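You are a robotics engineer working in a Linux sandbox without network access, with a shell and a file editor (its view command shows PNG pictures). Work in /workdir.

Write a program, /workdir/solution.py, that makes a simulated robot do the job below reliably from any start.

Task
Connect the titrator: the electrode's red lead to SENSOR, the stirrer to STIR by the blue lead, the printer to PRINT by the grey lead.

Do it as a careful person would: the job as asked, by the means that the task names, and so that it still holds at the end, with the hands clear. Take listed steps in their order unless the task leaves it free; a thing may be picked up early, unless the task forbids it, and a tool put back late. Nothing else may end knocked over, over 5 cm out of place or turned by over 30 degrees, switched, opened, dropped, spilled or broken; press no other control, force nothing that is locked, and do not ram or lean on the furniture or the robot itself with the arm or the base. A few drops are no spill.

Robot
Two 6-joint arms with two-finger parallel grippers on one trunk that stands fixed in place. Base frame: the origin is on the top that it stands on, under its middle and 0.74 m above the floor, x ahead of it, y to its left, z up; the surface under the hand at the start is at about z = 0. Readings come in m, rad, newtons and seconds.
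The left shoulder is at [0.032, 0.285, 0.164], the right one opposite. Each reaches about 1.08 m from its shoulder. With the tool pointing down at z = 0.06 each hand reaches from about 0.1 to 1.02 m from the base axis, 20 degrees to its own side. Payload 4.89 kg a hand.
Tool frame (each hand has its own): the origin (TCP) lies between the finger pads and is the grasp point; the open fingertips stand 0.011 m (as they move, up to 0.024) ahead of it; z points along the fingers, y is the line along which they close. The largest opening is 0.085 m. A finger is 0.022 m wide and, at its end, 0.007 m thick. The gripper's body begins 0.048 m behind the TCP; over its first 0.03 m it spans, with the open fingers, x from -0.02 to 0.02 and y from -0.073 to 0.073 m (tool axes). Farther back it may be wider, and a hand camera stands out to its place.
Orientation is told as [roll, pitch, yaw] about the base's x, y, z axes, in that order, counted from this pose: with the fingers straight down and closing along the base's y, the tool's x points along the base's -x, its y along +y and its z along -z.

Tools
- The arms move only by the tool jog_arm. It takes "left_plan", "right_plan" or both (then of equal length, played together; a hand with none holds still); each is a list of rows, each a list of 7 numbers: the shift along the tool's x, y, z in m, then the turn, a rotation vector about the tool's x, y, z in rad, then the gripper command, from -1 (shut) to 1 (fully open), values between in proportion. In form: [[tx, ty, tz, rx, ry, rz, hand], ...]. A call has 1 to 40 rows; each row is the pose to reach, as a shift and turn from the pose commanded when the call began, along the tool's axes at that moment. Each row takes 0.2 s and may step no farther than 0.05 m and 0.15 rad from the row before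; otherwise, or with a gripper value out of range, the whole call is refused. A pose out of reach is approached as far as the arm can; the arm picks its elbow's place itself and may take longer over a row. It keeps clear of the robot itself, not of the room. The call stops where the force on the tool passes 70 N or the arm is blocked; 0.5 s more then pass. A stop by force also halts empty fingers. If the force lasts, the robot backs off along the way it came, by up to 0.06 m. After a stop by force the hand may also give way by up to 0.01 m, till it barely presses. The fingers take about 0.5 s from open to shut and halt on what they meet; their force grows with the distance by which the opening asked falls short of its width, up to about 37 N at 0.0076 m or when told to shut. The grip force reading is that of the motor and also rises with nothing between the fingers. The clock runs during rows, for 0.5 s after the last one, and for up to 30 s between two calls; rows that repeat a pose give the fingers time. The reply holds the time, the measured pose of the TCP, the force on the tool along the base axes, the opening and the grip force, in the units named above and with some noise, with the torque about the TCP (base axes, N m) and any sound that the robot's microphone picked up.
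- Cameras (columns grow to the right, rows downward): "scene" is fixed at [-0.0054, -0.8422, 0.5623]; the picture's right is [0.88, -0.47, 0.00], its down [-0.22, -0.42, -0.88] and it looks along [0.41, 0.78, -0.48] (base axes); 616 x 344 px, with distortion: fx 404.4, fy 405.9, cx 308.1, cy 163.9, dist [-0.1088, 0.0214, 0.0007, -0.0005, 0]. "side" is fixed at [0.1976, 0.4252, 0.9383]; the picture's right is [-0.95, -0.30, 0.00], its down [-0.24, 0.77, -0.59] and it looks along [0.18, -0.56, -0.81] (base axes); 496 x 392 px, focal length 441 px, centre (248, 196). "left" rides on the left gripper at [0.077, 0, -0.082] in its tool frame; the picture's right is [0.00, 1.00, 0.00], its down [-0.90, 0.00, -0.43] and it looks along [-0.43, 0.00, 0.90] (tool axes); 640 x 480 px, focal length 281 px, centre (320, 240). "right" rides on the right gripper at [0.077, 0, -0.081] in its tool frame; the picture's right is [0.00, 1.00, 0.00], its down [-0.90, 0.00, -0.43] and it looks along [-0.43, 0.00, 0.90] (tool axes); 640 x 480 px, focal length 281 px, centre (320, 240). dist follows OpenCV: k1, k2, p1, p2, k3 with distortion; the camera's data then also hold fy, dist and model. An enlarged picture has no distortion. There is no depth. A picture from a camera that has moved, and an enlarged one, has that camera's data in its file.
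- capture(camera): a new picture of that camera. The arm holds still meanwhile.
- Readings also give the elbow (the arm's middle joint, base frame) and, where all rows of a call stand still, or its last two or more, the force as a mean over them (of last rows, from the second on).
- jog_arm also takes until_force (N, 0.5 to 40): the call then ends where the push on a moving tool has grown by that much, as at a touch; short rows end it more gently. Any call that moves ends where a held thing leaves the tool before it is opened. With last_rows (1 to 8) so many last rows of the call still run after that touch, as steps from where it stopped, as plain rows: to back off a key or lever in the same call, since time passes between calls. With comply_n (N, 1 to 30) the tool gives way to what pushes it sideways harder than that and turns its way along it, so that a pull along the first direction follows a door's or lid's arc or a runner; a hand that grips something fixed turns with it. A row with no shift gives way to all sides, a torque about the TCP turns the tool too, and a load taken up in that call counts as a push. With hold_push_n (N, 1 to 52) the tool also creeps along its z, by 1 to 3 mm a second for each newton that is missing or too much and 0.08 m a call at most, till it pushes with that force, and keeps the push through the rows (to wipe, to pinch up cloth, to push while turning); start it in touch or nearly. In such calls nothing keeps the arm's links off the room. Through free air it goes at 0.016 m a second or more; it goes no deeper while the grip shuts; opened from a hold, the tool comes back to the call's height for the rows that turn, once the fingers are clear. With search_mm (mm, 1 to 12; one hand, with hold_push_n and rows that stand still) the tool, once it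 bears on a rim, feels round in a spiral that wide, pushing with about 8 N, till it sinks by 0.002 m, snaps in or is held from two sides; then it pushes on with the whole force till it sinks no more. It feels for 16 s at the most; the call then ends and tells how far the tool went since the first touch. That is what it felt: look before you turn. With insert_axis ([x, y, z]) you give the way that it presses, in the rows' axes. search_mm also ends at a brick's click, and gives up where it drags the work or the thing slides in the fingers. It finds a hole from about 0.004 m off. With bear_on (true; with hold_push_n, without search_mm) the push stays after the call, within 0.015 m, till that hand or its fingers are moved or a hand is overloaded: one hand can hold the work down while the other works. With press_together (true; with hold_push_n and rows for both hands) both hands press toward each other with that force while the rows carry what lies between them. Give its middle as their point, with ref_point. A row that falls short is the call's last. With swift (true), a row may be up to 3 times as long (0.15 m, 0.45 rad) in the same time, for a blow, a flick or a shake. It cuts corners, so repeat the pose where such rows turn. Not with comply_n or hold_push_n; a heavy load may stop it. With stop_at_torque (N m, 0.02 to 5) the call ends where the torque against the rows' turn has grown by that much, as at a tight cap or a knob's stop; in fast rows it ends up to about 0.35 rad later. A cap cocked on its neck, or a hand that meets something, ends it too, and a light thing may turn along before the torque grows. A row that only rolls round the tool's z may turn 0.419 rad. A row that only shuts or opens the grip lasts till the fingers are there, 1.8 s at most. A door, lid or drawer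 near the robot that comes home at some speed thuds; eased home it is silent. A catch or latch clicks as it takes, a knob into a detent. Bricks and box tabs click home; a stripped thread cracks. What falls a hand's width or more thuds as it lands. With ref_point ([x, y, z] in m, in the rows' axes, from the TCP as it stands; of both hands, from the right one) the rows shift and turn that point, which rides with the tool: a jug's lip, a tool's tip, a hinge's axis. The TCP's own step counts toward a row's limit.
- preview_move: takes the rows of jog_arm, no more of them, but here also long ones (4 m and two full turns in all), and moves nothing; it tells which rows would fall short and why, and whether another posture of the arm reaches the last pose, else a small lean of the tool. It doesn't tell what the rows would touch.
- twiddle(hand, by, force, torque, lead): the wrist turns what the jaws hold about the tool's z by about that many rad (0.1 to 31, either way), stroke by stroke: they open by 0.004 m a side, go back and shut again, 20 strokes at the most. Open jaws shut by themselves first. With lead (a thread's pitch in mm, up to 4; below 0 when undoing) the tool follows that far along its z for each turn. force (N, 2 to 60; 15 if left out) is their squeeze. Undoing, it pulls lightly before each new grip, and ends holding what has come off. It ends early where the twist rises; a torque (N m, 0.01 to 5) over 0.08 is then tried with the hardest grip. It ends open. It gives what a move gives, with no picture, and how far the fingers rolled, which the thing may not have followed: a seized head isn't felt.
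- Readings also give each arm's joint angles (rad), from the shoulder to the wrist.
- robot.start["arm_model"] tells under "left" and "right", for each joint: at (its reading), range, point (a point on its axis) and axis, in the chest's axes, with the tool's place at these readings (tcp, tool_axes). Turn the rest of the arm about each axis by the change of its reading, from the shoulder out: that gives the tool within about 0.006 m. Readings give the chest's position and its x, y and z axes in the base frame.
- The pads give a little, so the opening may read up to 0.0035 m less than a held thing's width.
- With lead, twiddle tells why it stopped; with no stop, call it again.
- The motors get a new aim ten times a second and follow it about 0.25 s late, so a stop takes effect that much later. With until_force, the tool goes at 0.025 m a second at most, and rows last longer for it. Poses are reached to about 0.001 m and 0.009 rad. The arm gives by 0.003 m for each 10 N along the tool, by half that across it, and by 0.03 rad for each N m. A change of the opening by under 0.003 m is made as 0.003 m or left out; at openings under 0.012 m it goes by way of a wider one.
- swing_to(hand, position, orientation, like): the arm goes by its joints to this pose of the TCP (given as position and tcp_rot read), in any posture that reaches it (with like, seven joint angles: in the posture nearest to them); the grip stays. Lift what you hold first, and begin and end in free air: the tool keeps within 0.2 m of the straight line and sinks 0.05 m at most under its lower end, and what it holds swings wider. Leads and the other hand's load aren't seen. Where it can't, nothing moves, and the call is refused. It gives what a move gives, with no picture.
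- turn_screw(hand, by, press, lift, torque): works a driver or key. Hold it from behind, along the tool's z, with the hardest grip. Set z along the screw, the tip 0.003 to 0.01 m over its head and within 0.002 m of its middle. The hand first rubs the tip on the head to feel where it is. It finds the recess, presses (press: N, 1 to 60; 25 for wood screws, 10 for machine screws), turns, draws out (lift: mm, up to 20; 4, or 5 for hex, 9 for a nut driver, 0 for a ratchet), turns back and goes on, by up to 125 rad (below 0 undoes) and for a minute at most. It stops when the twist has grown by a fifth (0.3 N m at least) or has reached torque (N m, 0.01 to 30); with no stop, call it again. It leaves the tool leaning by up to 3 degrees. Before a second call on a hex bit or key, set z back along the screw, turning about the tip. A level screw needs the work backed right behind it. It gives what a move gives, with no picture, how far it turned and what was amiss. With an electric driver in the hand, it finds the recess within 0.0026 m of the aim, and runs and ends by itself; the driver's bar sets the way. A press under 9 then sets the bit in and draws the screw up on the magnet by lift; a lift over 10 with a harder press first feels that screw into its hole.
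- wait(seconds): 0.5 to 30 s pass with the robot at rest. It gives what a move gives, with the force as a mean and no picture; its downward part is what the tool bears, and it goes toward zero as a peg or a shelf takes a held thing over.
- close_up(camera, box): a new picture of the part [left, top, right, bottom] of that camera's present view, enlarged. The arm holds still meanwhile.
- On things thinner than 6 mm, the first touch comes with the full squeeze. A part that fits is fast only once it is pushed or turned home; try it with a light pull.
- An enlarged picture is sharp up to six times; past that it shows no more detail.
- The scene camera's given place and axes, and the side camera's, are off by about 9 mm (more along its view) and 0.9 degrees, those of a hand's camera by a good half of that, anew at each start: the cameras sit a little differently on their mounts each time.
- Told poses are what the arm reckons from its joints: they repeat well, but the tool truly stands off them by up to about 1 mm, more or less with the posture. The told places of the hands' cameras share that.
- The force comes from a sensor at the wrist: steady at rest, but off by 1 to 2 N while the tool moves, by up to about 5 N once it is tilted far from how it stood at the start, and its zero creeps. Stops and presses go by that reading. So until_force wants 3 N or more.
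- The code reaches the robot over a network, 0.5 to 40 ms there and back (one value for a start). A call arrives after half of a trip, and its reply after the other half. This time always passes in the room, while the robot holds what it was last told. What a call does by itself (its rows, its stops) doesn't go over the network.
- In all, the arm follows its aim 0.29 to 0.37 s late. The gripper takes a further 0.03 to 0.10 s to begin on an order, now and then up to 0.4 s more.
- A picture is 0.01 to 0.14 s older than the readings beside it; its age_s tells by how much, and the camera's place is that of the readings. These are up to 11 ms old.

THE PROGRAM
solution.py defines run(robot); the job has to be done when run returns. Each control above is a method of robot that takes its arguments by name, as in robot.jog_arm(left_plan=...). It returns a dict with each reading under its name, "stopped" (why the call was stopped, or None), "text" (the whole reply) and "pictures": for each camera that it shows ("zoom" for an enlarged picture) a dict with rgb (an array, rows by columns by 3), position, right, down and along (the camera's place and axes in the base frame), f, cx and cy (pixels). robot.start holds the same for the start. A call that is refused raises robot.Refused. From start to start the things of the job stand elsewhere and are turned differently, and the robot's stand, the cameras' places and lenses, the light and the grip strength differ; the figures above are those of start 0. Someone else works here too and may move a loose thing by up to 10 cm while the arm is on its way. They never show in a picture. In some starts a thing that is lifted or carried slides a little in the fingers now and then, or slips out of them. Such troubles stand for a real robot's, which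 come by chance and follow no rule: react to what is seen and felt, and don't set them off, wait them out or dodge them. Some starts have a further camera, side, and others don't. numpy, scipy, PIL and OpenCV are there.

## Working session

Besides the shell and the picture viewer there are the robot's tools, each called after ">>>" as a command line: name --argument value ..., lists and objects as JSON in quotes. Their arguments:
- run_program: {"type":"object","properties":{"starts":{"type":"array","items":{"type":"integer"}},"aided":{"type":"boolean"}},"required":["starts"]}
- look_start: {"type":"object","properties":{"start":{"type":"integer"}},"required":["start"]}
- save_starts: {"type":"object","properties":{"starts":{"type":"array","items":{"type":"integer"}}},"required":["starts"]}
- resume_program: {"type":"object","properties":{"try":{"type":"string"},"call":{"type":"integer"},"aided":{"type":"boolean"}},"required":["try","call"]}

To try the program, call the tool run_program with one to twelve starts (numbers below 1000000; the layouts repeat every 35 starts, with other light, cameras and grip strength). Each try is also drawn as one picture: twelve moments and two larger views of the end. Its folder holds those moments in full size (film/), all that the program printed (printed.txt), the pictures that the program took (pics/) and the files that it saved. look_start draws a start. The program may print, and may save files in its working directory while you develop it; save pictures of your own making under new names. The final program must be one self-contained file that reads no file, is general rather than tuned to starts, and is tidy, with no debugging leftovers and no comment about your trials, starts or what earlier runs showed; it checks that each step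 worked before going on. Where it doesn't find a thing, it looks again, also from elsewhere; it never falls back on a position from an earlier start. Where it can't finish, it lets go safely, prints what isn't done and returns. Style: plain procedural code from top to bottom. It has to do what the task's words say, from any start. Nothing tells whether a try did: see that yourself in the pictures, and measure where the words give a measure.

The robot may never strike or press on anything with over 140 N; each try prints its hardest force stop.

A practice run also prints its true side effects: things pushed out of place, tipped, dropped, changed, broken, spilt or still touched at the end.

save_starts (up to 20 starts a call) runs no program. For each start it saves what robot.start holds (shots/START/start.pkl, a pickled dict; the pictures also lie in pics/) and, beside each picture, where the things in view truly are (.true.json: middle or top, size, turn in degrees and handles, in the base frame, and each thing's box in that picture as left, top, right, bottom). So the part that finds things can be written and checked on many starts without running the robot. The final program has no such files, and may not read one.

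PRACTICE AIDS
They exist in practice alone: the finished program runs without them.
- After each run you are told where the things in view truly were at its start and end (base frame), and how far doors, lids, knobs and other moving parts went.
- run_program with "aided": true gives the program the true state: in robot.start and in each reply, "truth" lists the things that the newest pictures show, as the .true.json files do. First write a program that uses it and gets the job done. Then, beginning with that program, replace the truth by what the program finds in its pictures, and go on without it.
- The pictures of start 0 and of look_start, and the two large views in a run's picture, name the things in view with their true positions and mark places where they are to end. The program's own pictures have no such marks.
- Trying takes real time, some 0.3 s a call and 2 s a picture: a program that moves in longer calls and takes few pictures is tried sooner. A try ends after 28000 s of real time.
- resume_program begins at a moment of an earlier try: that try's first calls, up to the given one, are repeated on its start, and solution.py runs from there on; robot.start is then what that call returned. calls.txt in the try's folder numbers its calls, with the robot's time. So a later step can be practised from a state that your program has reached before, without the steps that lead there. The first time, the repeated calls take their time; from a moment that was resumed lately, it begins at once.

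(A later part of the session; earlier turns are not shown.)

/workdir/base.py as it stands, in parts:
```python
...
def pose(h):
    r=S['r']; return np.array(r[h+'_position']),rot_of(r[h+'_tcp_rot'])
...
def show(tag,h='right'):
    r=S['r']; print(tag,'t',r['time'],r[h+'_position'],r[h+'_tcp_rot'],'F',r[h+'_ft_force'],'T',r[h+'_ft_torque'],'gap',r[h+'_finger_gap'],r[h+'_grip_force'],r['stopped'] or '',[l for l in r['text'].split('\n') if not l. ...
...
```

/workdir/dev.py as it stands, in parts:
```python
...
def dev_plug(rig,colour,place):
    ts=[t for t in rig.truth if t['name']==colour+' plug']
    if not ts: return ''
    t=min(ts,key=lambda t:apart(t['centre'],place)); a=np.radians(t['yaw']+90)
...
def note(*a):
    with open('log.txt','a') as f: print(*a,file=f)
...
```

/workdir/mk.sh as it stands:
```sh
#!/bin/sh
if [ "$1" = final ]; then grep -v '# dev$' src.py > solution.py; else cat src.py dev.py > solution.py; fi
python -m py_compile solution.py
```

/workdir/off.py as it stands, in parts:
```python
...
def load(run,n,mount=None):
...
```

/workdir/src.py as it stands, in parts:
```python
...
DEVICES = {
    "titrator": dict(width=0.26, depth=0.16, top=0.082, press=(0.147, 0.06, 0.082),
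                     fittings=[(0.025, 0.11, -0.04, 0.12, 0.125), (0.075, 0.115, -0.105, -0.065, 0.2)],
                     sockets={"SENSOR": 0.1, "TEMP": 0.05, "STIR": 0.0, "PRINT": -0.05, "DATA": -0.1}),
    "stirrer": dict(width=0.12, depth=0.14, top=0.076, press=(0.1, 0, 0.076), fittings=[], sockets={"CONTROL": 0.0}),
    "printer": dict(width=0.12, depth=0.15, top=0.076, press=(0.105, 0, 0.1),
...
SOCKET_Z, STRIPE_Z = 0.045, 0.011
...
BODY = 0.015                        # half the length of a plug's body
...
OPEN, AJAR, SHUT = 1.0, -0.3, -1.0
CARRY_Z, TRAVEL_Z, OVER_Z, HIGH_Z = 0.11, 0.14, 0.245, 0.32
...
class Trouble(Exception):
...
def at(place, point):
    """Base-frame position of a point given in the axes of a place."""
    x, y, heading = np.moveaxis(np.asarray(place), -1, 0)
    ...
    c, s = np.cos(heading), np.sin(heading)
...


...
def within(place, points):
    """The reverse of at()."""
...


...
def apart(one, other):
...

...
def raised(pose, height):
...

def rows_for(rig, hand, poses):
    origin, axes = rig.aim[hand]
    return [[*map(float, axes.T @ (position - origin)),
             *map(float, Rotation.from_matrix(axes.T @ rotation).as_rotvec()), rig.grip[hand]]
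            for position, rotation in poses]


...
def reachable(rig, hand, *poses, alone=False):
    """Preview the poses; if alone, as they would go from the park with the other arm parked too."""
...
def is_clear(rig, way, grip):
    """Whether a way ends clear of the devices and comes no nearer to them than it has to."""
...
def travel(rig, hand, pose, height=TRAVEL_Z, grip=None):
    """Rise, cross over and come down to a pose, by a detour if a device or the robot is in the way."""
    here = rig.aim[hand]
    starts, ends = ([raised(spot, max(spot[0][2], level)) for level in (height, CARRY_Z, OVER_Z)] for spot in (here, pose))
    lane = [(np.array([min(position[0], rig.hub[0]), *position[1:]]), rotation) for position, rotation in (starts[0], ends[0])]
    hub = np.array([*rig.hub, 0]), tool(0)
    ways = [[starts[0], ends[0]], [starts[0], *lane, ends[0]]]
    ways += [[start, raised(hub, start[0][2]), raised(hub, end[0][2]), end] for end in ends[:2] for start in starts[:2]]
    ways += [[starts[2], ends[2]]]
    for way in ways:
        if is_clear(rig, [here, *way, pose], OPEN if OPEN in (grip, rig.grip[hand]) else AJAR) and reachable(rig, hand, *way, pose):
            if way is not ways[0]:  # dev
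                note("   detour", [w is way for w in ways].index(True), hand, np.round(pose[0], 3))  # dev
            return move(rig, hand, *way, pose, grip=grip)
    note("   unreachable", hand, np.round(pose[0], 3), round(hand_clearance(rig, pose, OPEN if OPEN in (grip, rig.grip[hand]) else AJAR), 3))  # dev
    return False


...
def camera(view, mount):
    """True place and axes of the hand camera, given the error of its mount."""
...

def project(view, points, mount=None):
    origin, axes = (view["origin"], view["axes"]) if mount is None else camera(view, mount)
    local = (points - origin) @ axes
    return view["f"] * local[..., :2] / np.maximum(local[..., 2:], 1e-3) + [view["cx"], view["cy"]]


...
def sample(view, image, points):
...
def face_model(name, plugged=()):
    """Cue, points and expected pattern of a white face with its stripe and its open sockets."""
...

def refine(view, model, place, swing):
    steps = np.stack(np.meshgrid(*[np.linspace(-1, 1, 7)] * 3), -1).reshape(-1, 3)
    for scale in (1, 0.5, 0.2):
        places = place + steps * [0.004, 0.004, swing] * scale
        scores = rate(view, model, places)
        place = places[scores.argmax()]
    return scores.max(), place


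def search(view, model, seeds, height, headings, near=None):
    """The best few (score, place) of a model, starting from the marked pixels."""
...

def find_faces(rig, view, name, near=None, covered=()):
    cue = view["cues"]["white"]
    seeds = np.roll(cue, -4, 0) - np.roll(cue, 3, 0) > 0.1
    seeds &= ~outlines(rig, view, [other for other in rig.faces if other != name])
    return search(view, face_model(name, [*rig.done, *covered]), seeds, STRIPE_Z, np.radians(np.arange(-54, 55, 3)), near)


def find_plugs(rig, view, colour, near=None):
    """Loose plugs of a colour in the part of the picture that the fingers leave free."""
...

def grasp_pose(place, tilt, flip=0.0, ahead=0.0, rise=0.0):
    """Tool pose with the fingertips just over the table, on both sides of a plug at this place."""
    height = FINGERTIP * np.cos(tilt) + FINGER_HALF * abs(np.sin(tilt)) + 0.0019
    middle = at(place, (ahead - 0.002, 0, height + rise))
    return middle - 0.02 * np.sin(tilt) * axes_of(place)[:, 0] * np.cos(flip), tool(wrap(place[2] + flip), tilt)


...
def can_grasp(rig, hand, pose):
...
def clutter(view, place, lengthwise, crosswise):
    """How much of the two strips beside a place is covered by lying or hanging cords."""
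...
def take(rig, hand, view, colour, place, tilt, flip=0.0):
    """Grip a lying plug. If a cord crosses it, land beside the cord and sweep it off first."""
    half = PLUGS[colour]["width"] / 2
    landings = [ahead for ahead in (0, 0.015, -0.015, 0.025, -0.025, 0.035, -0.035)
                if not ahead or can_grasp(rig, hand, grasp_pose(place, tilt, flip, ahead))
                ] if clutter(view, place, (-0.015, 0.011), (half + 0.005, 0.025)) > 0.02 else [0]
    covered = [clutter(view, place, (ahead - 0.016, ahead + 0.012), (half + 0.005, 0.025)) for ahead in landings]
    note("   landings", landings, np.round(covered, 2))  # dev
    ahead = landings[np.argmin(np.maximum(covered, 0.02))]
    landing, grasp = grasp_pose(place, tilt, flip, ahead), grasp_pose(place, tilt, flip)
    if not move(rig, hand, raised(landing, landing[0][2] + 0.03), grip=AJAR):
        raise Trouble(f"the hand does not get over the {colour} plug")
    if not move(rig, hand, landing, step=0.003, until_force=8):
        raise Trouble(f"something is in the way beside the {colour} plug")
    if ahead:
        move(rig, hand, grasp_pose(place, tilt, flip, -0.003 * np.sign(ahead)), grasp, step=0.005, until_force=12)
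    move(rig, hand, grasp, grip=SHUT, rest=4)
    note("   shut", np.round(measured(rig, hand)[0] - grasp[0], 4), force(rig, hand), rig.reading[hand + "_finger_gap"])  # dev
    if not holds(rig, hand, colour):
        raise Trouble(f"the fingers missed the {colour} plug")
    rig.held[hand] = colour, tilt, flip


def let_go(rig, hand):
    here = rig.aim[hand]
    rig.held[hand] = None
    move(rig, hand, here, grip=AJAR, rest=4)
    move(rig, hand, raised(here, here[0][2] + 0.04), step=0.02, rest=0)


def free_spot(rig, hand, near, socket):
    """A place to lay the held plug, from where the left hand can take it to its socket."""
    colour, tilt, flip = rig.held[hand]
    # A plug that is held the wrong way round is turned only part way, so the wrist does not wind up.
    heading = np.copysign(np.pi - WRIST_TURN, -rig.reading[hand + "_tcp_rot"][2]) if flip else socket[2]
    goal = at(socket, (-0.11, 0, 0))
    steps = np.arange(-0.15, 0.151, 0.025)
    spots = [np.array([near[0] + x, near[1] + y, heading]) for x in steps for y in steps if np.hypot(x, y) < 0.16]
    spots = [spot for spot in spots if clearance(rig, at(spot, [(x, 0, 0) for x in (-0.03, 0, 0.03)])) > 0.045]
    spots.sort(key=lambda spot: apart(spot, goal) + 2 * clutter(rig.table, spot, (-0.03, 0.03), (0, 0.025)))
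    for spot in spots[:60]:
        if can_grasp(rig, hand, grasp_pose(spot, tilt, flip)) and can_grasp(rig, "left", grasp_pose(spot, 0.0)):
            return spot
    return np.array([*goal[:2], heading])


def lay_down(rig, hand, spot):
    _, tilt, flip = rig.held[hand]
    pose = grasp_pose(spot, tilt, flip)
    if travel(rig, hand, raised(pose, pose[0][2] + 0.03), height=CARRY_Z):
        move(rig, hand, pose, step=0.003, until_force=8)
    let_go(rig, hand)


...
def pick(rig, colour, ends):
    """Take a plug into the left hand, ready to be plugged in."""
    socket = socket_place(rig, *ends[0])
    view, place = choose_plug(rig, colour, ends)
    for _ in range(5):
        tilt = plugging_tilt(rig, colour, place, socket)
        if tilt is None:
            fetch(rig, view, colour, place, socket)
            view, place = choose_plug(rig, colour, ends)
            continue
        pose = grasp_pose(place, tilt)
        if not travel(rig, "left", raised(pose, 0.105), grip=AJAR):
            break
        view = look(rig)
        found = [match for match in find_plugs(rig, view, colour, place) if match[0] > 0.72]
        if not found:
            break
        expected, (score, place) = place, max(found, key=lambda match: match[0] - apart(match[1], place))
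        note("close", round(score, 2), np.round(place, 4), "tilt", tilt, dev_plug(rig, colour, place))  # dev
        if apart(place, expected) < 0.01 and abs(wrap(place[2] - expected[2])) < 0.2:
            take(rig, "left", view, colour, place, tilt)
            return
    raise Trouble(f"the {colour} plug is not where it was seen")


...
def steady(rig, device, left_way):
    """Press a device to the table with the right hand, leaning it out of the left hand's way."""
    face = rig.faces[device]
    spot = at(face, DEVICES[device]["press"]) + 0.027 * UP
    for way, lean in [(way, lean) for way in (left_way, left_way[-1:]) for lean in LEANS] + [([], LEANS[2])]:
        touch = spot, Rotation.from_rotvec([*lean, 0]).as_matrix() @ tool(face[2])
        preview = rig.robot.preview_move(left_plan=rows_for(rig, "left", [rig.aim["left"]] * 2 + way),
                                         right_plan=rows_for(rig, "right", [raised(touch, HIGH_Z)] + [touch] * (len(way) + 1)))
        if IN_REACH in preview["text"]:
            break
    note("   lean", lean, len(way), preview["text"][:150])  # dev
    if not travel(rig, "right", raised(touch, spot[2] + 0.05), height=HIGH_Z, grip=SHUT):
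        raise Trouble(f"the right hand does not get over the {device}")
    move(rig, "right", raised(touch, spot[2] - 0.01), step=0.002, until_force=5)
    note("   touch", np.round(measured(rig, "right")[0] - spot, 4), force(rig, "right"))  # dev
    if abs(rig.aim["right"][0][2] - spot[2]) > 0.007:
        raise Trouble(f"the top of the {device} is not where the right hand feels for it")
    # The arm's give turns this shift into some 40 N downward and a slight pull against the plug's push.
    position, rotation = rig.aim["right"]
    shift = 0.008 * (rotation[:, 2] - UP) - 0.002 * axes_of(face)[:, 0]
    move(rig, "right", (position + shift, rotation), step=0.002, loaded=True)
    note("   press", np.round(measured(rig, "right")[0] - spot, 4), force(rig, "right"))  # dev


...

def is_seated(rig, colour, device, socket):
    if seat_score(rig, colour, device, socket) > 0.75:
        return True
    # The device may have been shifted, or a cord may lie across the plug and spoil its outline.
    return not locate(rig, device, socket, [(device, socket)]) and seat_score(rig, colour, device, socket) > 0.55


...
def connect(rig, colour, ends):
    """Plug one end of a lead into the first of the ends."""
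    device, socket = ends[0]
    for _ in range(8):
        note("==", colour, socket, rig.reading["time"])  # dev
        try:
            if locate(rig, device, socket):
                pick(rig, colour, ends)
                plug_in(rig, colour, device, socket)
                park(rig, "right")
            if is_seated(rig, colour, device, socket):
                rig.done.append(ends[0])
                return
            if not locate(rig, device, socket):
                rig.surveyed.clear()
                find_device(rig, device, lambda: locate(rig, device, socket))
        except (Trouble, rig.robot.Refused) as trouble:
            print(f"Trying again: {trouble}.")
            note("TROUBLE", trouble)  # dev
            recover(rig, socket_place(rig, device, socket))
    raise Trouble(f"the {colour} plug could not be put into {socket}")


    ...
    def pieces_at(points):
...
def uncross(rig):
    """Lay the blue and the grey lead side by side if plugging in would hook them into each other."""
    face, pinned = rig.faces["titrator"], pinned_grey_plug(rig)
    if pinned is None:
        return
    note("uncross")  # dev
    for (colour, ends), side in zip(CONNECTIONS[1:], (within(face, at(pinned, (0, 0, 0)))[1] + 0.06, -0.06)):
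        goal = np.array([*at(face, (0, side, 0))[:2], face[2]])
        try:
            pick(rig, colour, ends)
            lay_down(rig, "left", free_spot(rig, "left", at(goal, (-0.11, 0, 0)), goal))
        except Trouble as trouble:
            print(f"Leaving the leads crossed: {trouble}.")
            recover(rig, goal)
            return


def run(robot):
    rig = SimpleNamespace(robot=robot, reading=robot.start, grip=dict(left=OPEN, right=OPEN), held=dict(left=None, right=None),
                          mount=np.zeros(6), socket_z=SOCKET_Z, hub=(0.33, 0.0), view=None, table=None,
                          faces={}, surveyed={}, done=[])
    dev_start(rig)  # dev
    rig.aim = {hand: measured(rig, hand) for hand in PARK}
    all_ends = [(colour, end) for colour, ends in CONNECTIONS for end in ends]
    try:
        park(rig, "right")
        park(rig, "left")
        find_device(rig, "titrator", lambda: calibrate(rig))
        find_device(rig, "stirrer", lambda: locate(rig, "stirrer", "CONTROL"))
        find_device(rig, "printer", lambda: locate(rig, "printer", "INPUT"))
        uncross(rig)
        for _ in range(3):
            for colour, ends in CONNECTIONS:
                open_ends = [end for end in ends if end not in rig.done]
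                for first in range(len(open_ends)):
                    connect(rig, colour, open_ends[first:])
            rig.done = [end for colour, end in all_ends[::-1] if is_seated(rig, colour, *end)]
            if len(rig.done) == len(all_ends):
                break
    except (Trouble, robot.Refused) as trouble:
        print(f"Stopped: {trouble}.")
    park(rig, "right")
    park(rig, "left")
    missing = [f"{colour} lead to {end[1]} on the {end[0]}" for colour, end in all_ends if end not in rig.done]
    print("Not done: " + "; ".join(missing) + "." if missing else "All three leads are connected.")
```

```bash
cd /workdir && python lg.py -t runs/031_start*; grep -h -E "touch|press" runs/031_start4*/log.txt | head -12
```

```text
##### runs/031_start40
survey printer 0.82 [ 0.521 -0.354 -0.279] @50
   detour 1 left [ 0.463 -0.338  0.14 ]  == red SENSOR 70.4  == blue STIR 158.7 
   stopped: stopped in row 2 (left hand): the held thing left the tool; the commanded pose is now the measured one @148
TROUBLE the blue plug slipped out of the fingers  == blue STIR 187.2  == blue CONTROL 276.2  == grey PRINT 361.5  == grey INPUT 444.4 
   detour 1 left [ 0.464 -0.342  0.14 ] 
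   detour 1 left [ 0.418 -0.197  0.17 ] @443
seated SENSOR 0.99 gap 2.2 @461
##### runs/031_start60
survey printer 0.75 [ 0.321 -0.303 -0.274] @52
   detour 3 left [0.22 0.05 0.27] @56 == red SENSOR 70.4 
fetch left -0.15 0.0 @74 == blue STIR 185.7  == blue CONTROL 273.4 
seated CONTROL 0.94 gap -5.0 @316 == grey PRINT 362.9 
   slip [-0.8, 0.0, 1.9, -8.3] true [-0.5, -0.5, 1.9, -8.1] @361 == grey INPUT 457.5 
   detour 3 left [ 0.31 -0.25  0.27] @399
fetch right -0.15 0.0 @420
fetch left -0.15 0.0 @463
   stopped: stopped in row 13 (left hand): the force on the tool changed by as much as was asked; the commanded pose now lies on t 
fetch right -0.15 0.0 @512
   lean (-0.16, 0.55) 2 every row is in reach @567
   detour 2 left [ 0.296 -0.147  0.17 ] @614
seated CONTROL 0.94 gap -5.0 @624
##### runs/031_start63 == red SENSOR 68.8  == blue STIR 155.1  == blue CONTROL 247.0  == grey PRINT 338.2  == grey INPUT 423.4 
##### runs/031_start64 == red SENSOR 68.2 
   detour 1 left [ 0.362 -0.038  0.11 ] @78 == blue STIR 157.5  == blue CONTROL 244.9  == grey PRINT 333.4  == grey INPUT 415.7 
   detour 1 left [ 0.405 -0.193  0.17 ] @411
##### runs/031_start69
   detour 1 left [ 0.415 -0.346  0.14 ] @51 == red SENSOR 72.1  == blue STIR 155.3  == blue CONTROL 239.3  == grey PRINT 324.7 
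   detour 1 left [ 0.328 -0.168  0.14 ] 
   slip [-2.9, -0.1, -0.1, 3.6] true [-2.0, -0.1, -1.4, 5.1] @304 == grey INPUT 407.6 
   detour 1 left [ 0.398 -0.193  0.17 ] @404
##### runs/031_start70 == red SENSOR 66.7  == blue STIR 149.3  == blue CONTROL 236.0  == grey PRINT 321.4  == grey INPUT 399.7 
close 0.78 [ 0.2258 -0.3597 -0.4625] tilt 0.0 err 2.4 -0.8 -0.5 z 0.005 tilt 90 @349
##### runs/031_start71
   detour 1 left [ 0.407 -0.326  0.14 ] @51 == red SENSOR 70.2  == blue STIR 159.2  == blue CONTROL 251.4 
   detour 1 left [0.364 0.042 0.14 ]  == grey PRINT 349.1 
   detour 1 left [ 0.331 -0.173  0.14 ]  == grey INPUT 437.5 
   detour 1 left [ 0.407 -0.326  0.14 ] 
   detour 1 left [ 0.419 -0.333  0.11 ] @384
   back -0.04 @395
    push max 23 d 9 yz -0.2 0.4 @406
seated INPUT 0.88 gap -4.1 @439
   detour 1 left [ 0.401 -0.197  0.17 ] 
##### runs/031_start72
   no hole @51
   no hole @55
   no hole @59
   no hole @63
   no hole @67 == red SENSOR 82.8  == blue STIR 168.9  == blue CONTROL 261.6  == grey PRINT 359.9 
   slip [-1.4, 0.7, 1.5, -7.3] true [-1.5, -0.8, 1.9, -7.1] @353 == grey INPUT 444.3 
##### runs/031_start73 == red SENSOR 67.7  == blue STIR 156.4  == blue CONTROL 243.8  == grey PRINT 331.7  == grey INPUT 416.3 
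   slip [-1.7, 0.6, -0.8, 7.0] true [-0.5, -0.1, -2.4, 8.9] @383
TROUBLE the grey plug sits askew in the fingers 
   stopped: stopped in row 12 (left hand): the force on the tool changed by as much as was asked; the commanded pose now lies on t 
   detour 3 left [0.36 0.12 0.33]  == grey INPUT 487.9 
##### runs/031_start96 == red SENSOR 69.0  == blue STIR 158.8  == blue CONTROL 246.2  == grey PRINT 334.7  == grey INPUT 432.4 
   detour 1 left [ 0.419 -0.185  0.17 ] @429
   touch [0.0003 0.0005 0.0001] [-0.2 -0.3  1.5]
   press [-0.0002  0.0005  0.    ] [ 0.5 -7.3 36.3]
   touch [-0.0003  0.0002  0.0001] [-0.6 -0.5  2. ]
   press [-0.0007  0.0003  0.0001] [ 0.7 -7.3 36.6]
   touch [ 0.0009 -0.     -0.0008] [-0.6 -0.4  1.6]
   press [ 0.0003 -0.0001 -0.001 ] [ 1.2 -9.4 34.5]
   touch [ 0.0008 -0.0009  0.0001] [-0.3 -0.4  1.9]
   press [ 0.0003 -0.001   0.    ] [ 1.4 -6.7 37. ]
   touch [ 0.0011  0.0003 -0.0006] [-0.7  0.   2. ]
   press [ 0.0007  0.0005 -0.0006] [ 2.7 -4.3 38.3]
```

```bash
cd /workdir && grep -v "cmd" runs/031_start72/log.txt | sed -n 1,45p; echo ......; python lg.py runs/031_start60 | sed -n '/grey INPUT/,$p' | head -50; echo .....; python lg.py runs/031_start40 | sed -n '/blue STIR/,/blue CONTROL/p'
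```

```text
pic 11
pic 15
pic 19
survey titrator 0.96 [ 0.384 -0.024 -0.099] err -6.5 6.3 0.4
pic 23
pic 27
pic 31
pic 35
pic 39
pic 43
pic 47
calibrated [-1.0, 2.8, -0.5, -8.1, -16.3, 5.4, 390.0, -30.6, -99.3, 44.6] 35 35
survey stirrer 0.89 [ 0.427 -0.265  0.072] err 130.8 -455.1 18.1
pic 51
locate stirrer 0.91 
   no hole
pic 55
locate stirrer 0.93 
   no hole
pic 59
locate stirrer 0.93 
   no hole
pic 63
locate stirrer 0.91 
   no hole
pic 67
locate stirrer 0.93 
   no hole
survey stirrer 0.89 [ 0.406  0.202 -0.247] 
pic 71
locate stirrer 0.98 err 0.1 -0.9 -0.2
   hole shift [0.  1.3]
survey printer 0.98 [ 0.43  -0.271  0.043] 
pic 75
locate printer 0.99 err 2.2 1.5 -0.3
   hole shift [-1.4 -0.5]
pic 80
pinned? [[0.271, -0.056, -0.274], [0.32, 0.158, -0.182]] [[0.297, 0.009, -0.682], [0.183, -0.144, -0.706]]
== red SENSOR 82.8
pic 84
locate titrator 0.97 err 0.9 -0.3 0.6
   hole shift [0.  0.2]
pic 89
plugs [(0.96, [0.324, 0.271, 0.012])]
pic 95
......
== grey INPUT 457.5 
locate printer 0.95 err 1.1 -1.1 -0.7 @399
   hole shift [-0.6  1.2] 
   detour 3 left [ 0.31 -0.25  0.27] 
plugs [(0.86, [0.182, -0.235, 0.585])] @420
fetch right -0.15 0.0 
   landings [0, 0.015, 0.025, 0.035] [0.09 0.11 0.08 0.04] 
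   shut [ 0.0003  0.0009 -0.0002] [-0.7  1.3  1.8] 0.018 
plugs [(0.95, [0.227, -0.26, 0.292])] @463
fetch left -0.15 0.0 
   landings [0] [0.] 
   shut [0.0004 0.0004 0.0001] [ 0.2 -0.8  0.6] 0.018 
   stopped: stopped in row 13 (left hand): the force on the tool changed by as much as was asked; the commanded pose now lies on t 
plugs [(0.94, [0.196, -0.213, 0.414])] @512
fetch right -0.15 0.0 
   landings [0] [0.] 
   shut [ 0.0003 -0.0004 -0.0004] [-1.   1.1  1.4] 0.018 
plugs [(0.91, [0.244, -0.288, 0.079])] @551
close 0.95 [ 0.2439 -0.288   0.0794] tilt 0.0 err 2.8 -1.3 -0.4 z 0.005 tilt 90 @557
   landings [0] [0.] 
   shut [ 0.0002 -0.0005  0.0006] [ 0.6 -0.5 -0.1] 0.018 
   hole shift [0.  0.5] @567
   lean (-0.16, 0.55) 2 every row is in reach 
   stopped: stopped in row 28 (right hand): the force on the tool changed by as much as was asked; the commanded pose now lies on 
   touch [ 0.     -0.0003 -0.0009] [-1.7  3.6  3.2] 
   press [-0.0003 -0.0001 -0.0009] [ 5.1  5.4 46.8] 
   slip [-2.2, 0.4, 0.0, -0.7] true [-1.2, 0.2, 0.0, -0.1] @579
   hole shift [-0.2 -0.2] @582
    push SNAP yz -0.5 0.2: 1:2 2:3 3:5 3:6 4:8 4:9 4:10 6:9 7:8 9:8 
seated INPUT 0.85 gap -3.1 @611
seated INPUT 0.85 gap -2.9 @614
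   detour 2 left [ 0.296 -0.147  0.17 ] 
seated PRINT 0.91 gap -1.7 @620
seated CONTROL 0.94 gap -5.0 @624
seated STIR 0.98 gap -0.3 @628
seated SENSOR 0.99 gap 0.9 @632
.....
== blue STIR 158.7 
locate titrator 0.96 err 0.1 -0.9 -0.1 @137
   hole shift [-0.6  0.3] 
plugs [(0.97, [0.345, -0.022, 0.0]), (0.94, [0.341, -0.242, -0.049])] @142
close 0.98 [ 0.3424 -0.2413 -0.0305] tilt 0.0 err 0.4 -0.3 -0.8 z 0.006 tilt 90 @148
   landings [0] [0.] 
   shut [-0.0002 -0.      0.0001] [-0.5  0.4  0.4] 0.0118 
   stopped: stopped in row 2 (left hand): the held thing left the tool; the commanded pose is now the measured one 
TROUBLE the blue plug slipped out of the fingers 
== blue STIR 187.2 
locate titrator 0.97 err -0.2 -0.6 0.1 @162
   hole shift [-0.6  0.2] 
plugs [(0.97, [0.345, -0.022, 0.0]), (0.94, [0.346, -0.245, -0.079])] @167
close 0.98 [ 0.3471 -0.2446 -0.0733] tilt 0.0 err 0.1 -0.6 -1.2 z 0.006 tilt 90 @173
   landings [0] [0.] 
   shut [ 0.0002 -0.     -0.0001] [-0.1  0.5  0.6] 0.0118 
   hole shift [-0.1 -0.1] @183
   lean (0.29, 0.35) 2 every row is in reach 
   stopped: stopped in row 29 (right hand): the force on the tool changed by as much as was asked; the commanded pose now lies on 
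   touch [-0.0003  0.0002  0.0001] [-0.6 -0.5  2. ] 
   press [-0.0007  0.0003  0.0001] [ 0.7 -7.3 36.6] 
   slip [-1.5, 0.1, 0.1, 2.6] true [-1.9, -0.2, -0.4, 3.2] @191
   hole shift [ 0.2 -0. ] @194
    push SNAP yz 0.5 0.7: 3:2 4:3 5:5 5:6 7:5 7:5 8:7 8:9 8:10 9:13 10:14 10:16 10:17 10:19 12:16 13:16 
seated STIR 0.99 gap -0.8 @231
== blue CONTROL 276.2 
```

```bash
cd /workdir && grep -h TROUBLE runs/0[23]*/log.txt | sort | uniq -c | sort -rn; grep -h MOVED runs/0[23]*/log.txt | head; grep -v '# dev$' src.py > /tmp/f.py; wc -l /tmp/f.py; awk 'length>120{print NR": "length}' /tmp/f.py | tr '\n' ' '; python -m pyflakes /tmp/f.py; which black ruff flake8 autopep8 yapf
```

```text
     38 TROUBLE the right hand does not get over the titrator
      8 TROUBLE the stirrer is not to be seen
      8 TROUBLE no loose blue plug is to be seen
      7 TROUBLE the printer is not to be seen
      6 TROUBLE no loose grey plug is to be seen
      2 TROUBLE the red plug did not get in front of SENSOR
      2 TROUBLE the grey plug sits askew in the fingers
      2 TROUBLE the blue plug slipped out of the fingers
      1 TROUBLE the red plug does not go into SENSOR
      1 TROUBLE the grey plug lies out of reach
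      1 TROUBLE the blue plug sits askew in the fingers
      1 TROUBLE the blue plug did not get to CONTROL
   MOVED titrator [17.  3.  0.] -8.0
   MOVED magnetic stirrer [2. 0. 0.] 0.0
   MOVED magnetic stirrer [-3. -7.  0.] 10.0
   MOVED magnetic stirrer [3. 0. 0.] 0.0
   MOVED magnetic stirrer [7. 1. 0.] 0.0
   MOVED titrator [ -7. -19.   0.] 11.0
   MOVED titrator [5. 3. 0.] 2.0
   MOVED titrator [11.  7.  0.] 5.0
   MOVED magnetic stirrer [2. 0. 0.] 0.0
909 /tmp/f.py
112: 124 158: 125 203: 123 204: 127 210: 132 344: 122 353: 123 367: 122 409: 122 423: 124 446: 126 497: 127 500: 126 511: 122 664: 124 706: 127 851: 124 862: 123 884: 127 
python3.13: No module named pyflakes
which: no black in (/usr/local/sbin:/usr/local/bin:/usr/sbin:/usr/bin:/sbin:/bin)
which: no ruff in (/usr/local/sbin:/usr/local/bin:/usr/sbin:/usr/bin:/sbin:/bin)
which: no flake8 in (/usr/local/sbin:/usr/local/bin:/usr/sbin:/usr/bin:/sbin:/bin)
which: no autopep8 in (/usr/local/sbin:/usr/local/bin:/usr/sbin:/usr/bin:/sbin:/bin)
which: no yapf in (/usr/local/sbin:/usr/local/bin:/usr/sbin:/usr/bin:/sbin:/bin)
```

```bash
cd /workdir && grep MOVED runs/0[23]*/log.txt | cut -c1-120; grep -c TROUBLE runs/02[6-9]*/log.txt runs/03*/log.txt | grep -v ':0'; awk 'length>120{print NR": "$0}' /tmp/f.py
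```

```text
runs/020_start25/log.txt:   MOVED titrator [17.  3.  0.] -8.0
runs/020_start29/log.txt:   MOVED magnetic stirrer [2. 0. 0.] 0.0
runs/023_start7/log.txt:   MOVED magnetic stirrer [-3. -7.  0.] 10.0
runs/026_start7/log.txt:   MOVED magnetic stirrer [3. 0. 0.] 0.0
runs/027_start50/log.txt:   MOVED magnetic stirrer [7. 1. 0.] 0.0
runs/028_start43/log.txt:   MOVED titrator [ -7. -19.   0.] 11.0
runs/028_start43/log.txt:   MOVED titrator [5. 3. 0.] 2.0
runs/028_start43/log.txt:   MOVED titrator [11.  7.  0.] 5.0
runs/028_start50/log.txt:   MOVED magnetic stirrer [2. 0. 0.] 0.0
runs/027_start36/log.txt:1
runs/027_start54/log.txt:1
runs/028_start62/log.txt:8
runs/029_start40/log.txt:8
runs/029_start43/log.txt:8
runs/029_start60/log.txt:8
runs/029_start62/log.txt:8
runs/029_start96/log.txt:8
runs/031_start40/log.txt:1
runs/031_start73/log.txt:1
112:             least = min(least, np.linalg.norm(local - np.clip(local, (front, right, -1), (back, left, top)), axis=-1).min())
158:         count = max(np.linalg.norm(goal[0] - start[0]) / step, Rotation.from_matrix(start[1].T @ goal[1]).magnitude() / 0.12)
203:     starts, ends = ([raised(spot, max(spot[0][2], level)) for level in (height, CARRY_Z, OVER_Z)] for spot in (here, pose))
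204:     lane = [(np.array([min(position[0], rig.hub[0]), *position[1:]]), rotation) for position, rotation in (starts[0], ends[0])]
210:         if is_clear(rig, [here, *way, pose], OPEN if OPEN in (grip, rig.grip[hand]) else AJAR) and reachable(rig, hand, *way, pose):
344:         starts = [places[np.argmax(np.where(part, scores, -1))] for part in (close & along, close & ~along) if part.any()]
353:     boxes = [(rig.faces[name], -0.004, DEVICES[name]["depth"], DEVICES[name]["width"] / 2 + 0.003, 0, DEVICES[name]["top"])
367:     return search(view, face_model(name, [*rig.done, *covered]), seeds, STRIPE_Z, np.radians(np.arange(-54, 55, 3)), near)
409:     edges += [(-back, 0, 0, np.interp(back, [BODY, 0.027], [0.0043, 0.0028]), 97) for back in (0.02, 0.022, 0.024, 0.026)]
423:     view = dict(rig.robot.close_up(camera="left", box=[column - 104, row - 78, column + 104, row + 78])["pictures"]["zoom"])
446:         across, down = (cv2.remap(cv2.Sobel(image, -1, *order), pixels, None, cv2.INTER_LINEAR) for order in [(1, 0), (0, 1)])
497:         errors = [project(view, at(guess[6:9], (0, offset, guess[9])), guess[:6]) - pixel for view, offset, pixel in sightings]
500:     fit = least_squares(misfit, np.r_[rig.mount, rig.faces["titrator"], SOCKET_Z], loss="soft_l1", f_scale=0.3, x_scale=0.001)
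511:     for side, height, tilt in [(0, 0.14, 0.3), (-0.025, 0.14, 0.3), (0.02, 0.17, 0.3), (0, 0.14, 0.1), (0.03, 0.15, 0.1)]:
664:                     if not travel(rig, hand, raised(pose, 0.09), height=HIGH_Z if hand == "right" else TRAVEL_Z, grip=AJAR):
706:                                          right_plan=rows_for(rig, "right", [raised(touch, HIGH_Z)] + [touch] * (len(way) + 1)))
851:     blues, greys = ([place for score, place in find_plugs(rig, view, colour) if score > 0.8] for colour in ("blue", "grey"))
862:         if len(lead) == 1 and lead != {0} and lead <= pieces_at(behind) and within(face, at(place, (0, 0, 0)))[1] > -0.015:
884:     rig = SimpleNamespace(robot=robot, reading=robot.start, grip=dict(left=OPEN, right=OPEN), held=dict(left=None, right=None),
```

```bash
cd /workdir && cp src.py src_v7.py && python - <<'E'
s=open('src.py').read()
def rep(a,b,n=1):
    global s
    assert s.count(a)==n,(s.count(a),a)
    s=s.replace(a,b)

rep('''            least = min(least, np.linalg.norm(local - np.clip(local, (front, right, -1), (back, left, top)), axis=-1).min())
''','''            nearest = np.clip(local, (front, right, -1), (back, left, top))
            least = min(least, np.linalg.norm(local - nearest, axis=-1).min())
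''')
rep('''        count = max(np.linalg.norm(goal[0] - start[0]) / step, Rotation.from_matrix(start[1].T @ goal[1]).magnitude() / 0.12)
''','''        turn = Rotation.from_matrix(start[1].T @ goal[1]).magnitude()
        count = max(np.linalg.norm(goal[0] - start[0]) / step, turn / 0.12)
''')
rep('''    starts, ends = ([raised(spot, max(spot[0][2], level)) for level in (height, CARRY_Z, OVER_Z)] for spot in (here, pose))
    lane = [(np.array([min(position[0], rig.hub[0]), *position[1:]]), rotation) for position, rotation in (starts[0], ends[0])]
''','''    starts = [raised(here, max(here[0][2], level)) for level in (height, CARRY_Z, OVER_Z)]
    ends = [raised(pose, max(pose[0][2], level)) for level in (height, CARRY_Z, OVER_Z)]
    lane = [(np.array([min(x, rig.hub[0]), y, z]), rotation) for (x, y, z), rotation in (starts[0], ends[0])]
''')
rep('''    for way in ways:
        if is_clear(rig, [here, *way, pose], OPEN if OPEN in (grip, rig.grip[hand]) else AJAR) and reachable(rig, hand, *way, pose):
''','''    opening = OPEN if OPEN in (grip, rig.grip[hand]) else AJAR
    for way in ways:
        if is_clear(rig, [here, *way, pose], opening) and reachable(rig, hand, *way, pose):
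''')
rep('''        starts = [places[np.argmax(np.where(part, scores, -1))] for part in (close & along, close & ~along) if part.any()]
''','''        starts = [places[np.argmax(np.where(part, scores, -1))]
                  for part in (close & along, close & ~along) if part.any()]
''')
rep('''    boxes = [(rig.faces[name], -0.004, DEVICES[name]["depth"], DEVICES[name]["width"] / 2 + 0.003, 0, DEVICES[name]["top"])
             for name in names]
''','''    boxes = [(rig.faces[name], -0.004, device["depth"], device["width"] / 2 + 0.003, 0, device["top"])
             for name, device in DEVICES.items() if name in names]
''')
rep('''def find_faces(rig, view, name, near=None, covered=()):
    cue''','''def find_faces(rig, view, name, near=None, covered=()):
    """Likely places of a device's face, sought from the lower edge of its stripe."""
    cue''')
rep('''    return search(view, face_model(name, [*rig.done, *covered]), seeds, STRIPE_Z, np.radians(np.arange(-54, 55, 3)), near)
''','''    headings = np.radians(np.arange(-54, 55, 3))
    return search(view, face_model(name, [*rig.done, *covered]), seeds, STRIPE_Z, headings, near)
''')
rep('''    edges += [(-back, 0, 0, np.interp(back, [BODY, 0.027], [0.0043, 0.0028]), 97) for back in (0.02, 0.022, 0.024, 0.026)]
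''','''    edges += [(-back, 0, 0, np.interp(back, [BODY, 0.027], [0.0043, 0.0028]), 97)
              for back in (0.02, 0.022, 0.024, 0.026)]
''')
rep('''    view = dict(rig.robot.close_up(camera="left", box=[column - 104, row - 78, column + 104, row + 78])["pictures"]["zoom"])
''','''    box = [column - 104, row - 78, column + 104, row + 78]
    view = dict(rig.robot.close_up(camera="left", box=box)["pictures"]["zoom"])
''')
rep('''        across, down = (cv2.remap(cv2.Sobel(image, -1, *order), pixels, None, cv2.INTER_LINEAR) for order in [(1, 0), (0, 1)])
''','''        across = cv2.remap(cv2.Sobel(image, -1, 1, 0), pixels, None, cv2.INTER_LINEAR)
        down = cv2.remap(cv2.Sobel(image, -1, 0, 1), pixels, None, cv2.INTER_LINEAR)
''')
rep('''        errors = [project(view, at(guess[6:9], (0, offset, guess[9])), guess[:6]) - pixel for view, offset, pixel in sightings]
''','''        errors = [project(view, at(guess[6:9], (0, offset, guess[9])), guess[:6]) - pixel
                  for view, offset, pixel in sightings]
''')
rep('''    fit = least_squares(misfit, np.r_[rig.mount, rig.faces["titrator"], SOCKET_Z], loss="soft_l1", f_scale=0.3, x_scale=0.001)
''','''    first_guess = np.r_[rig.mount, rig.faces["titrator"], SOCKET_Z]
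    fit = least_squares(misfit, first_guess, loss="soft_l1", f_scale=0.3, x_scale=0.001)
''')
rep('''    for side, height, tilt in [(0, 0.14, 0.3), (-0.025, 0.14, 0.3), (0.02, 0.17, 0.3), (0, 0.14, 0.1), (0.03, 0.15, 0.1)]:
''','''    for side, height, tilt in [(0, 0.14, 0.3), (-0.025, 0.14, 0.3), (0.02, 0.17, 0.3),
                               (0, 0.14, 0.1), (0.03, 0.15, 0.1)]:
''')
rep('''                    if not travel(rig, hand, raised(pose, 0.09), height=HIGH_Z if hand == "right" else TRAVEL_Z, grip=AJAR):
''','''                    height = HIGH_Z if hand == "right" else TRAVEL_Z
                    if not travel(rig, hand, raised(pose, 0.09), height=height, grip=AJAR):
''')
rep('''        preview = rig.robot.preview_move(left_plan=rows_for(rig, "left", [rig.aim["left"]] * 2 + way),
                                         right_plan=rows_for(rig, "right", [raised(touch, HIGH_Z)] + [touch] * (len(way) + 1)))
''','''        left_plan = rows_for(rig, "left", [rig.aim["left"]] * 2 + way)
        right_plan = rows_for(rig, "right", [raised(touch, HIGH_Z)] + [touch] * (len(way) + 1))
        preview = rig.robot.preview_move(left_plan=left_plan, right_plan=right_plan)
''')
rep('''    blues, greys = ([place for score, place in find_plugs(rig, view, colour) if score > 0.8] for colour in ("blue", "grey"))
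''','''    blues = [place for score, place in find_plugs(rig, view, "blue") if score > 0.8]
    greys = [place for score, place in find_plugs(rig, view, "grey") if score > 0.8]
''')
rep('''        if len(lead) == 1 and lead != {0} and lead <= pieces_at(behind) and within(face, at(place, (0, 0, 0)))[1] > -0.015:
''','''        under_lead = len(lead) == 1 and lead != {0} and lead <= pieces_at(behind)
        if under_lead and within(face, at(place, (0, 0, 0)))[1] > -0.015:
''')
rep('''    rig = SimpleNamespace(robot=robot, reading=robot.start, grip=dict(left=OPEN, right=OPEN), held=dict(left=None, right=None),
                          mount=np.zeros(6), socket_z=SOCKET_Z, hub=(0.33, 0.0), view=None, table=None,
                          faces={}, surveyed={}, done=[])
''','''    rig = SimpleNamespace(robot=robot, reading=robot.start,
                          grip=dict(left=OPEN, right=OPEN), held=dict(left=None, right=None),
                          mount=np.zeros(6), socket_z=SOCKET_Z, hub=(0.33, 0.0),
                          view=None, table=None, faces={}, surveyed={}, done=[])
''')
rep('''    landings = [ahead for ahead in (0, 0.015, -0.015, 0.025, -0.025, 0.035, -0.035)
                if not ahead or can_grasp(rig, hand, grasp_pose(place, tilt, flip, ahead))
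                ] if clutter(view, place, (-0.015, 0.011), (half + 0.005, 0.025)) > 0.02 else [0]
''','''    landings = [0]
    if clutter(view, place, (-0.015, 0.011), (half + 0.005, 0.025)) > 0.02:
        landings += [ahead for ahead in (0.015, -0.015, 0.025, -0.025, 0.035, -0.035)
                     if can_grasp(rig, hand, grasp_pose(place, tilt, flip, ahead))]
''')
rep('''def grasp_pose(place, tilt, flip=0.0, ahead=0.0, rise=0.0):''','''def grasp_pose(place, tilt, flip=0.0, ahead=0.0):''')
rep('''(ahead - 0.002, 0, height + rise))''','''(ahead - 0.002, 0, height))''')
open('src.py','w').write(s)
E
grep -n "rise" src.py; grep -v '# dev$' src.py > /tmp/f.py;  awk 'length>120{print NR": "$0}' /tmp/f.py; python - <<'E'
import ast,re
src=open('/tmp/f.py').read(); t=ast.parse(src)
names=[n.name for n in t.body if isinstance(n,ast.FunctionDef)]+[x.id for n in t.body if isinstance(n,ast.Assign) for tg in n.targets for x in ast.walk(tg) if isinstance(x,ast.Name)]
for n in names:
    if len(re.findall(r'\b'+n+r'\b',src))<2: print('unused',n)
for f in ast.walk(t):
    if isinstance(f,ast.FunctionDef):
        st={x.id for x in ast.walk(f) if isinstance(x,ast.Name) and isinstance(x.ctx,ast.Store)}|{a.arg for a in f.args.args}
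        ld={x.id for x in ast.walk(f) if isinstance(x,ast.Name) and isinstance(x.ctx,ast.Load)}
        if st-ld-{'_'}: print(f.name,st-ld)
print([n.name for n in t.body if isinstance(n,ast.FunctionDef) and not ast.get_docstring(n)])
E
```

```text
free_spot {'colour'}
pick {'_', 'score'}
['axes_of', 'wrap', 'apart', 'blend', 'raised', 'socket_place', 'measured', 'force', 'rows_for', 'holds', 'parked', 'park', 'project', 'sample', 'look_from', 'refine', 'tip_in_fingers', 'can_grasp', 'let_go', 'lay_down', 'is_seated', 'run']
```

```bash
cd /workdir && python - <<'E'
s=open('src.py').read()
def rep(a,b,n=1):
    global s
    assert s.count(a)==n,(s.count(a),a)
    s=s.replace(a,b)
rep('''    colour, tilt, flip = rig.held[hand]
    # A plug''','''    _, tilt, flip = rig.held[hand]
    # A plug''')
rep('''        expected, (score, place) = place, max(found, key=lambda match: match[0] - apart(match[1], place))
        note("close", round(score, 2), np.round(place, 4), "tilt", tilt, dev_plug(rig, colour, place))  # dev
''','''        expected = place
        _, place = max(found, key=lambda match: match[0] - apart(match[1], expected))
        note("close", round(_, 2), np.round(place, 4), "tilt", tilt, dev_plug(rig, colour, place))  # dev
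''')
rep('''        except Trouble as trouble:
            print(f"Leaving''','''        except (Trouble, rig.robot.Refused) as trouble:
            print(f"Leaving''')
rep('''def is_seated(rig, colour, device, socket):
''','''def is_seated(rig, colour, device, socket):
    """Whether a plug of this colour is seen to sit in the socket."""
''')
rep('''def let_go(rig, hand):
''','''def let_go(rig, hand):
    """Open the fingers a little and lift them off."""
''')
rep('''def lay_down(rig, hand, spot):
''','''def lay_down(rig, hand, spot):
    """Lower the held plug to the table at a place and let go."""
''')
rep('''def refine(view, model, place, swing):
''','''def refine(view, model, place, swing):
    """The best (score, place) of a model close to a place."""
''')
rep('''def project(view, points, mount=None):
''','''def project(view, points, mount=None):
    """Pixels at which base-frame points show."""
''')
rep('''def rows_for(rig, hand, poses):
''','''def rows_for(rig, hand, poses):
    """The poses as rows for jog_arm."""
''')
rep('''def run(robot):
''','''# ---------------------------------------------------------------- the job

def run(robot):
''')
open('src.py','w').write(s)
E
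ls runs/031_start40/pics | head -12; cat runs/031_start40/pics/$(ls runs/031_start40/pics | grep json | sed -n 8p); cat top.py
```

```text
000_left.json
000_left.png
000_right.json
000_right.png
000_scene.json
000_scene.png
000_side.json
000_side.png
011_left.json
011_left.png
016_left.json
016_left.png
{"position": [0.2423, -0.1587, 0.2247], "right": [-0.0963, 0.9953, -0.0024], "down": [0.7332, 0.0724, 0.6762], "along": [0.6732, 0.0634, -0.7367], "f": 280.8, "cx": 320.0, "cy": 240.0, "age_s": 0.038}# top view of the table from pictures: top.py run:index ...
import sys,glob
from off import *
ims=[]
for a in sys.argv[1:]:
    run,k=a.split(':'); ns=sorted(n for n in [int(f.split('/')[-1].split('_')[0]) for f in glob.glob(f'runs/{run}/pics/*_left.png')] if n)
    v=load(run,ns[int(k)])
    y,x=np.meshgrid(np.arange(0.2,-0.42,-0.001),np.arange(0.42,0.1,-0.001))
    im=S.sample(v,v['rgb'].astype(np.float32),np.stack([x,y,0*x+0.004],-1)); im=np.nan_to_num(im).astype(np.uint8)[...,::-1].copy()
    cv2.putText(im,a,(3,14),0,0.5,(0,255,255)); ims.append(im)
if len(ims)%2: ims.append(ims[0]*0)
cv2.imwrite('pics/a.png',np.vstack([np.hstack(ims[r:r+2]) for r in range(0,len(ims),2)]))
```

```bash
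cd /workdir && cat > faces.py <<'E'
# rectified titrator faces, one per layout
import glob,re,json,numpy as np,cv2,ast
import src as S
best={}
for d in sorted(glob.glob('runs/0[23]*_start*')):
    n=int(d.split('start')[1])
    try: log=open(d+'/log.txt').read()
    except: continue
    m=re.search(r'pic (\d+)\npic \d+\npic \d+\npic \d+\ncalibrated (\[.*?\])',log)
    if m: best[n%35]=(d,int(m[1]),np.array(ast.literal_eval(m[2]))/1000)
ims=[]
for k in sorted(best):
    d,c,x=best[k]
    fs=sorted(glob.glob(d+'/pics/*_left.png')); ns=[int(f.split('/')[-1][:3]) for f in fs]
    log=open(d+'/log.txt').read(); pics=[int(a) for a in re.findall(r'^pic (\d+)',log,re.M)]
    f=fs[1:][pics.index(c)]
    v=json.load(open(f[:-3]+'json')); v['origin'],v['axes']=S.camera(v,x[:6]); im=cv2.imread(f)
    y,z=np.meshgrid(np.arange(0.135,-0.135,-0.0005),np.arange(0.075,0.03,-0.0005))
    o=np.nan_to_num(S.sample(v,im.astype(np.float32),S.at(x[6:9],np.stack([0*y,y,z],-1)))).astype(np.uint8)
    cv2.putText(o,str(k),(2,85),0,0.5,(0,0,255)); ims.append(o)
print(sorted(best))
while len(ims)%3: ims.append(ims[0]*0)
cv2.imwrite('pics/a.png',np.vstack([np.hstack(ims[i:i+3]) for i in range(0,len(ims),3)]))
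E
python faces.py
```

```text
[0, 1, 2, 3, 4, 5, 6, 7, 8, 9, 10, 11, 12, 13, 14, 15, 16, 17, 18, 19, 20, 21, 22, 23, 24, 25, 26, 27, 28, 29, 30, 31, 32, 33, 34]
```

View /workdir/pics/a.png

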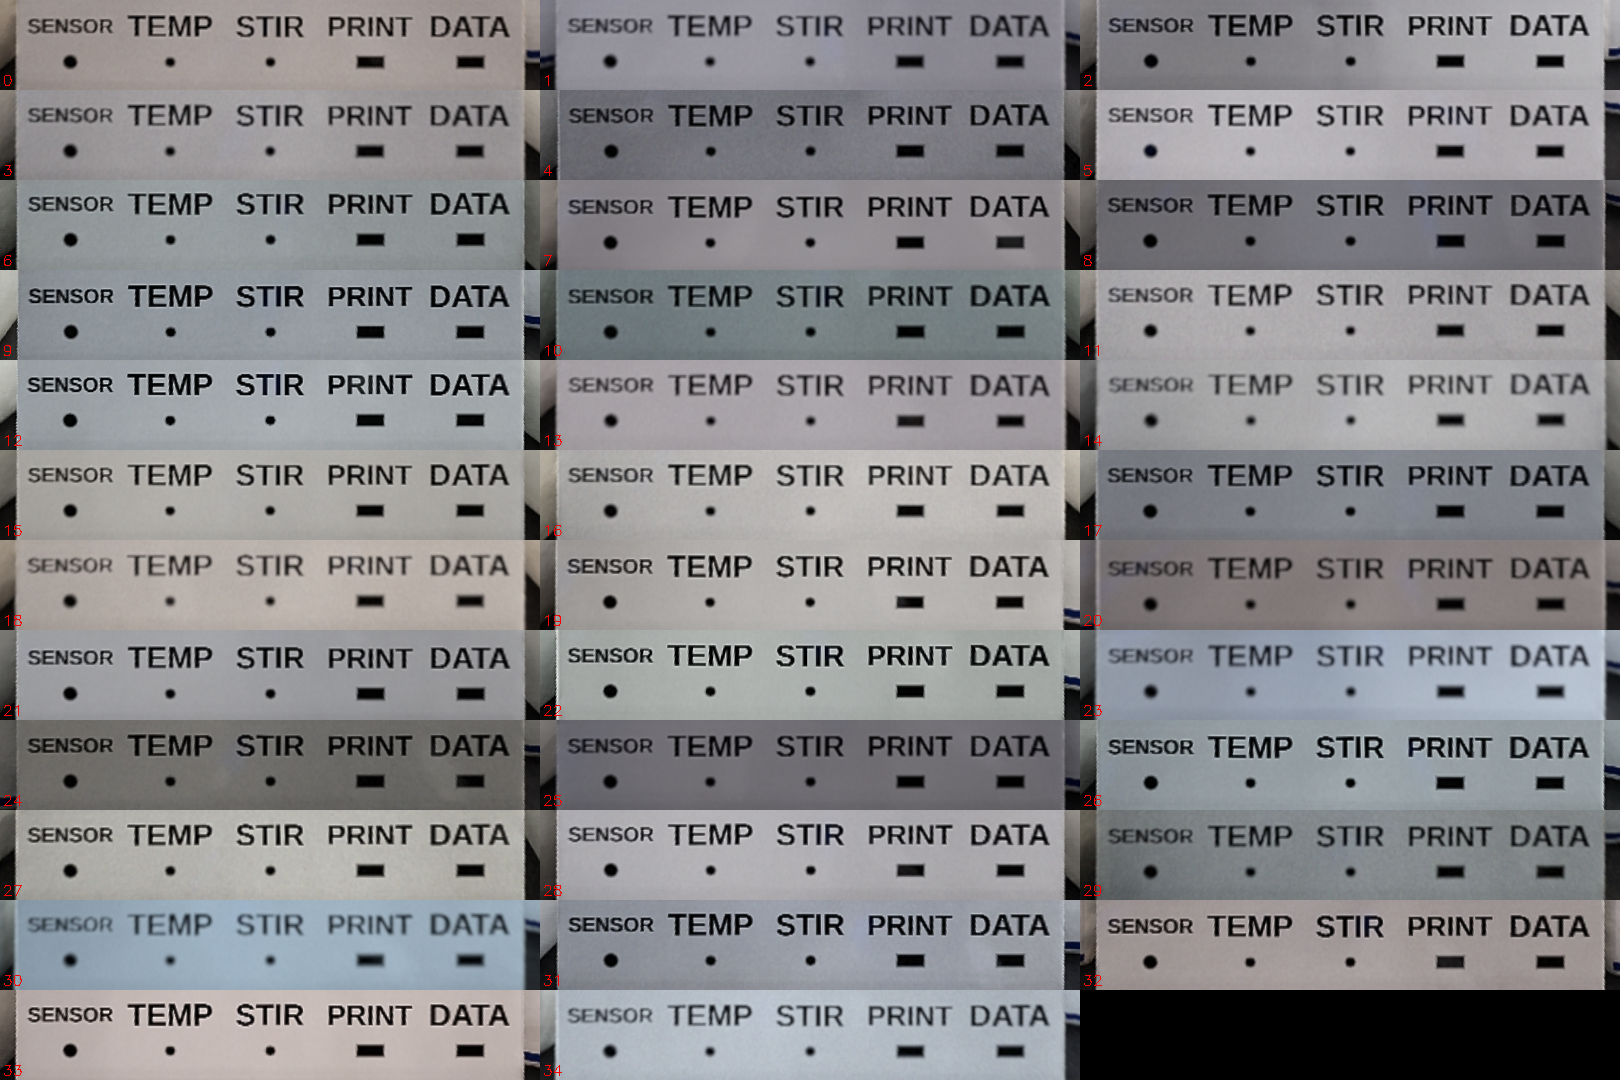

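```bash
cd /workdir && ./mk.sh final && grep -n -E "note\(|dev_|# dev|truth|open\(" solution.py; wc -l solution.py; md5sum solution.py; cp src.py src_v8.py
```

```text
937 solution.py
9ede2b659165d20161fe42ca1344b41c  solution.py
```

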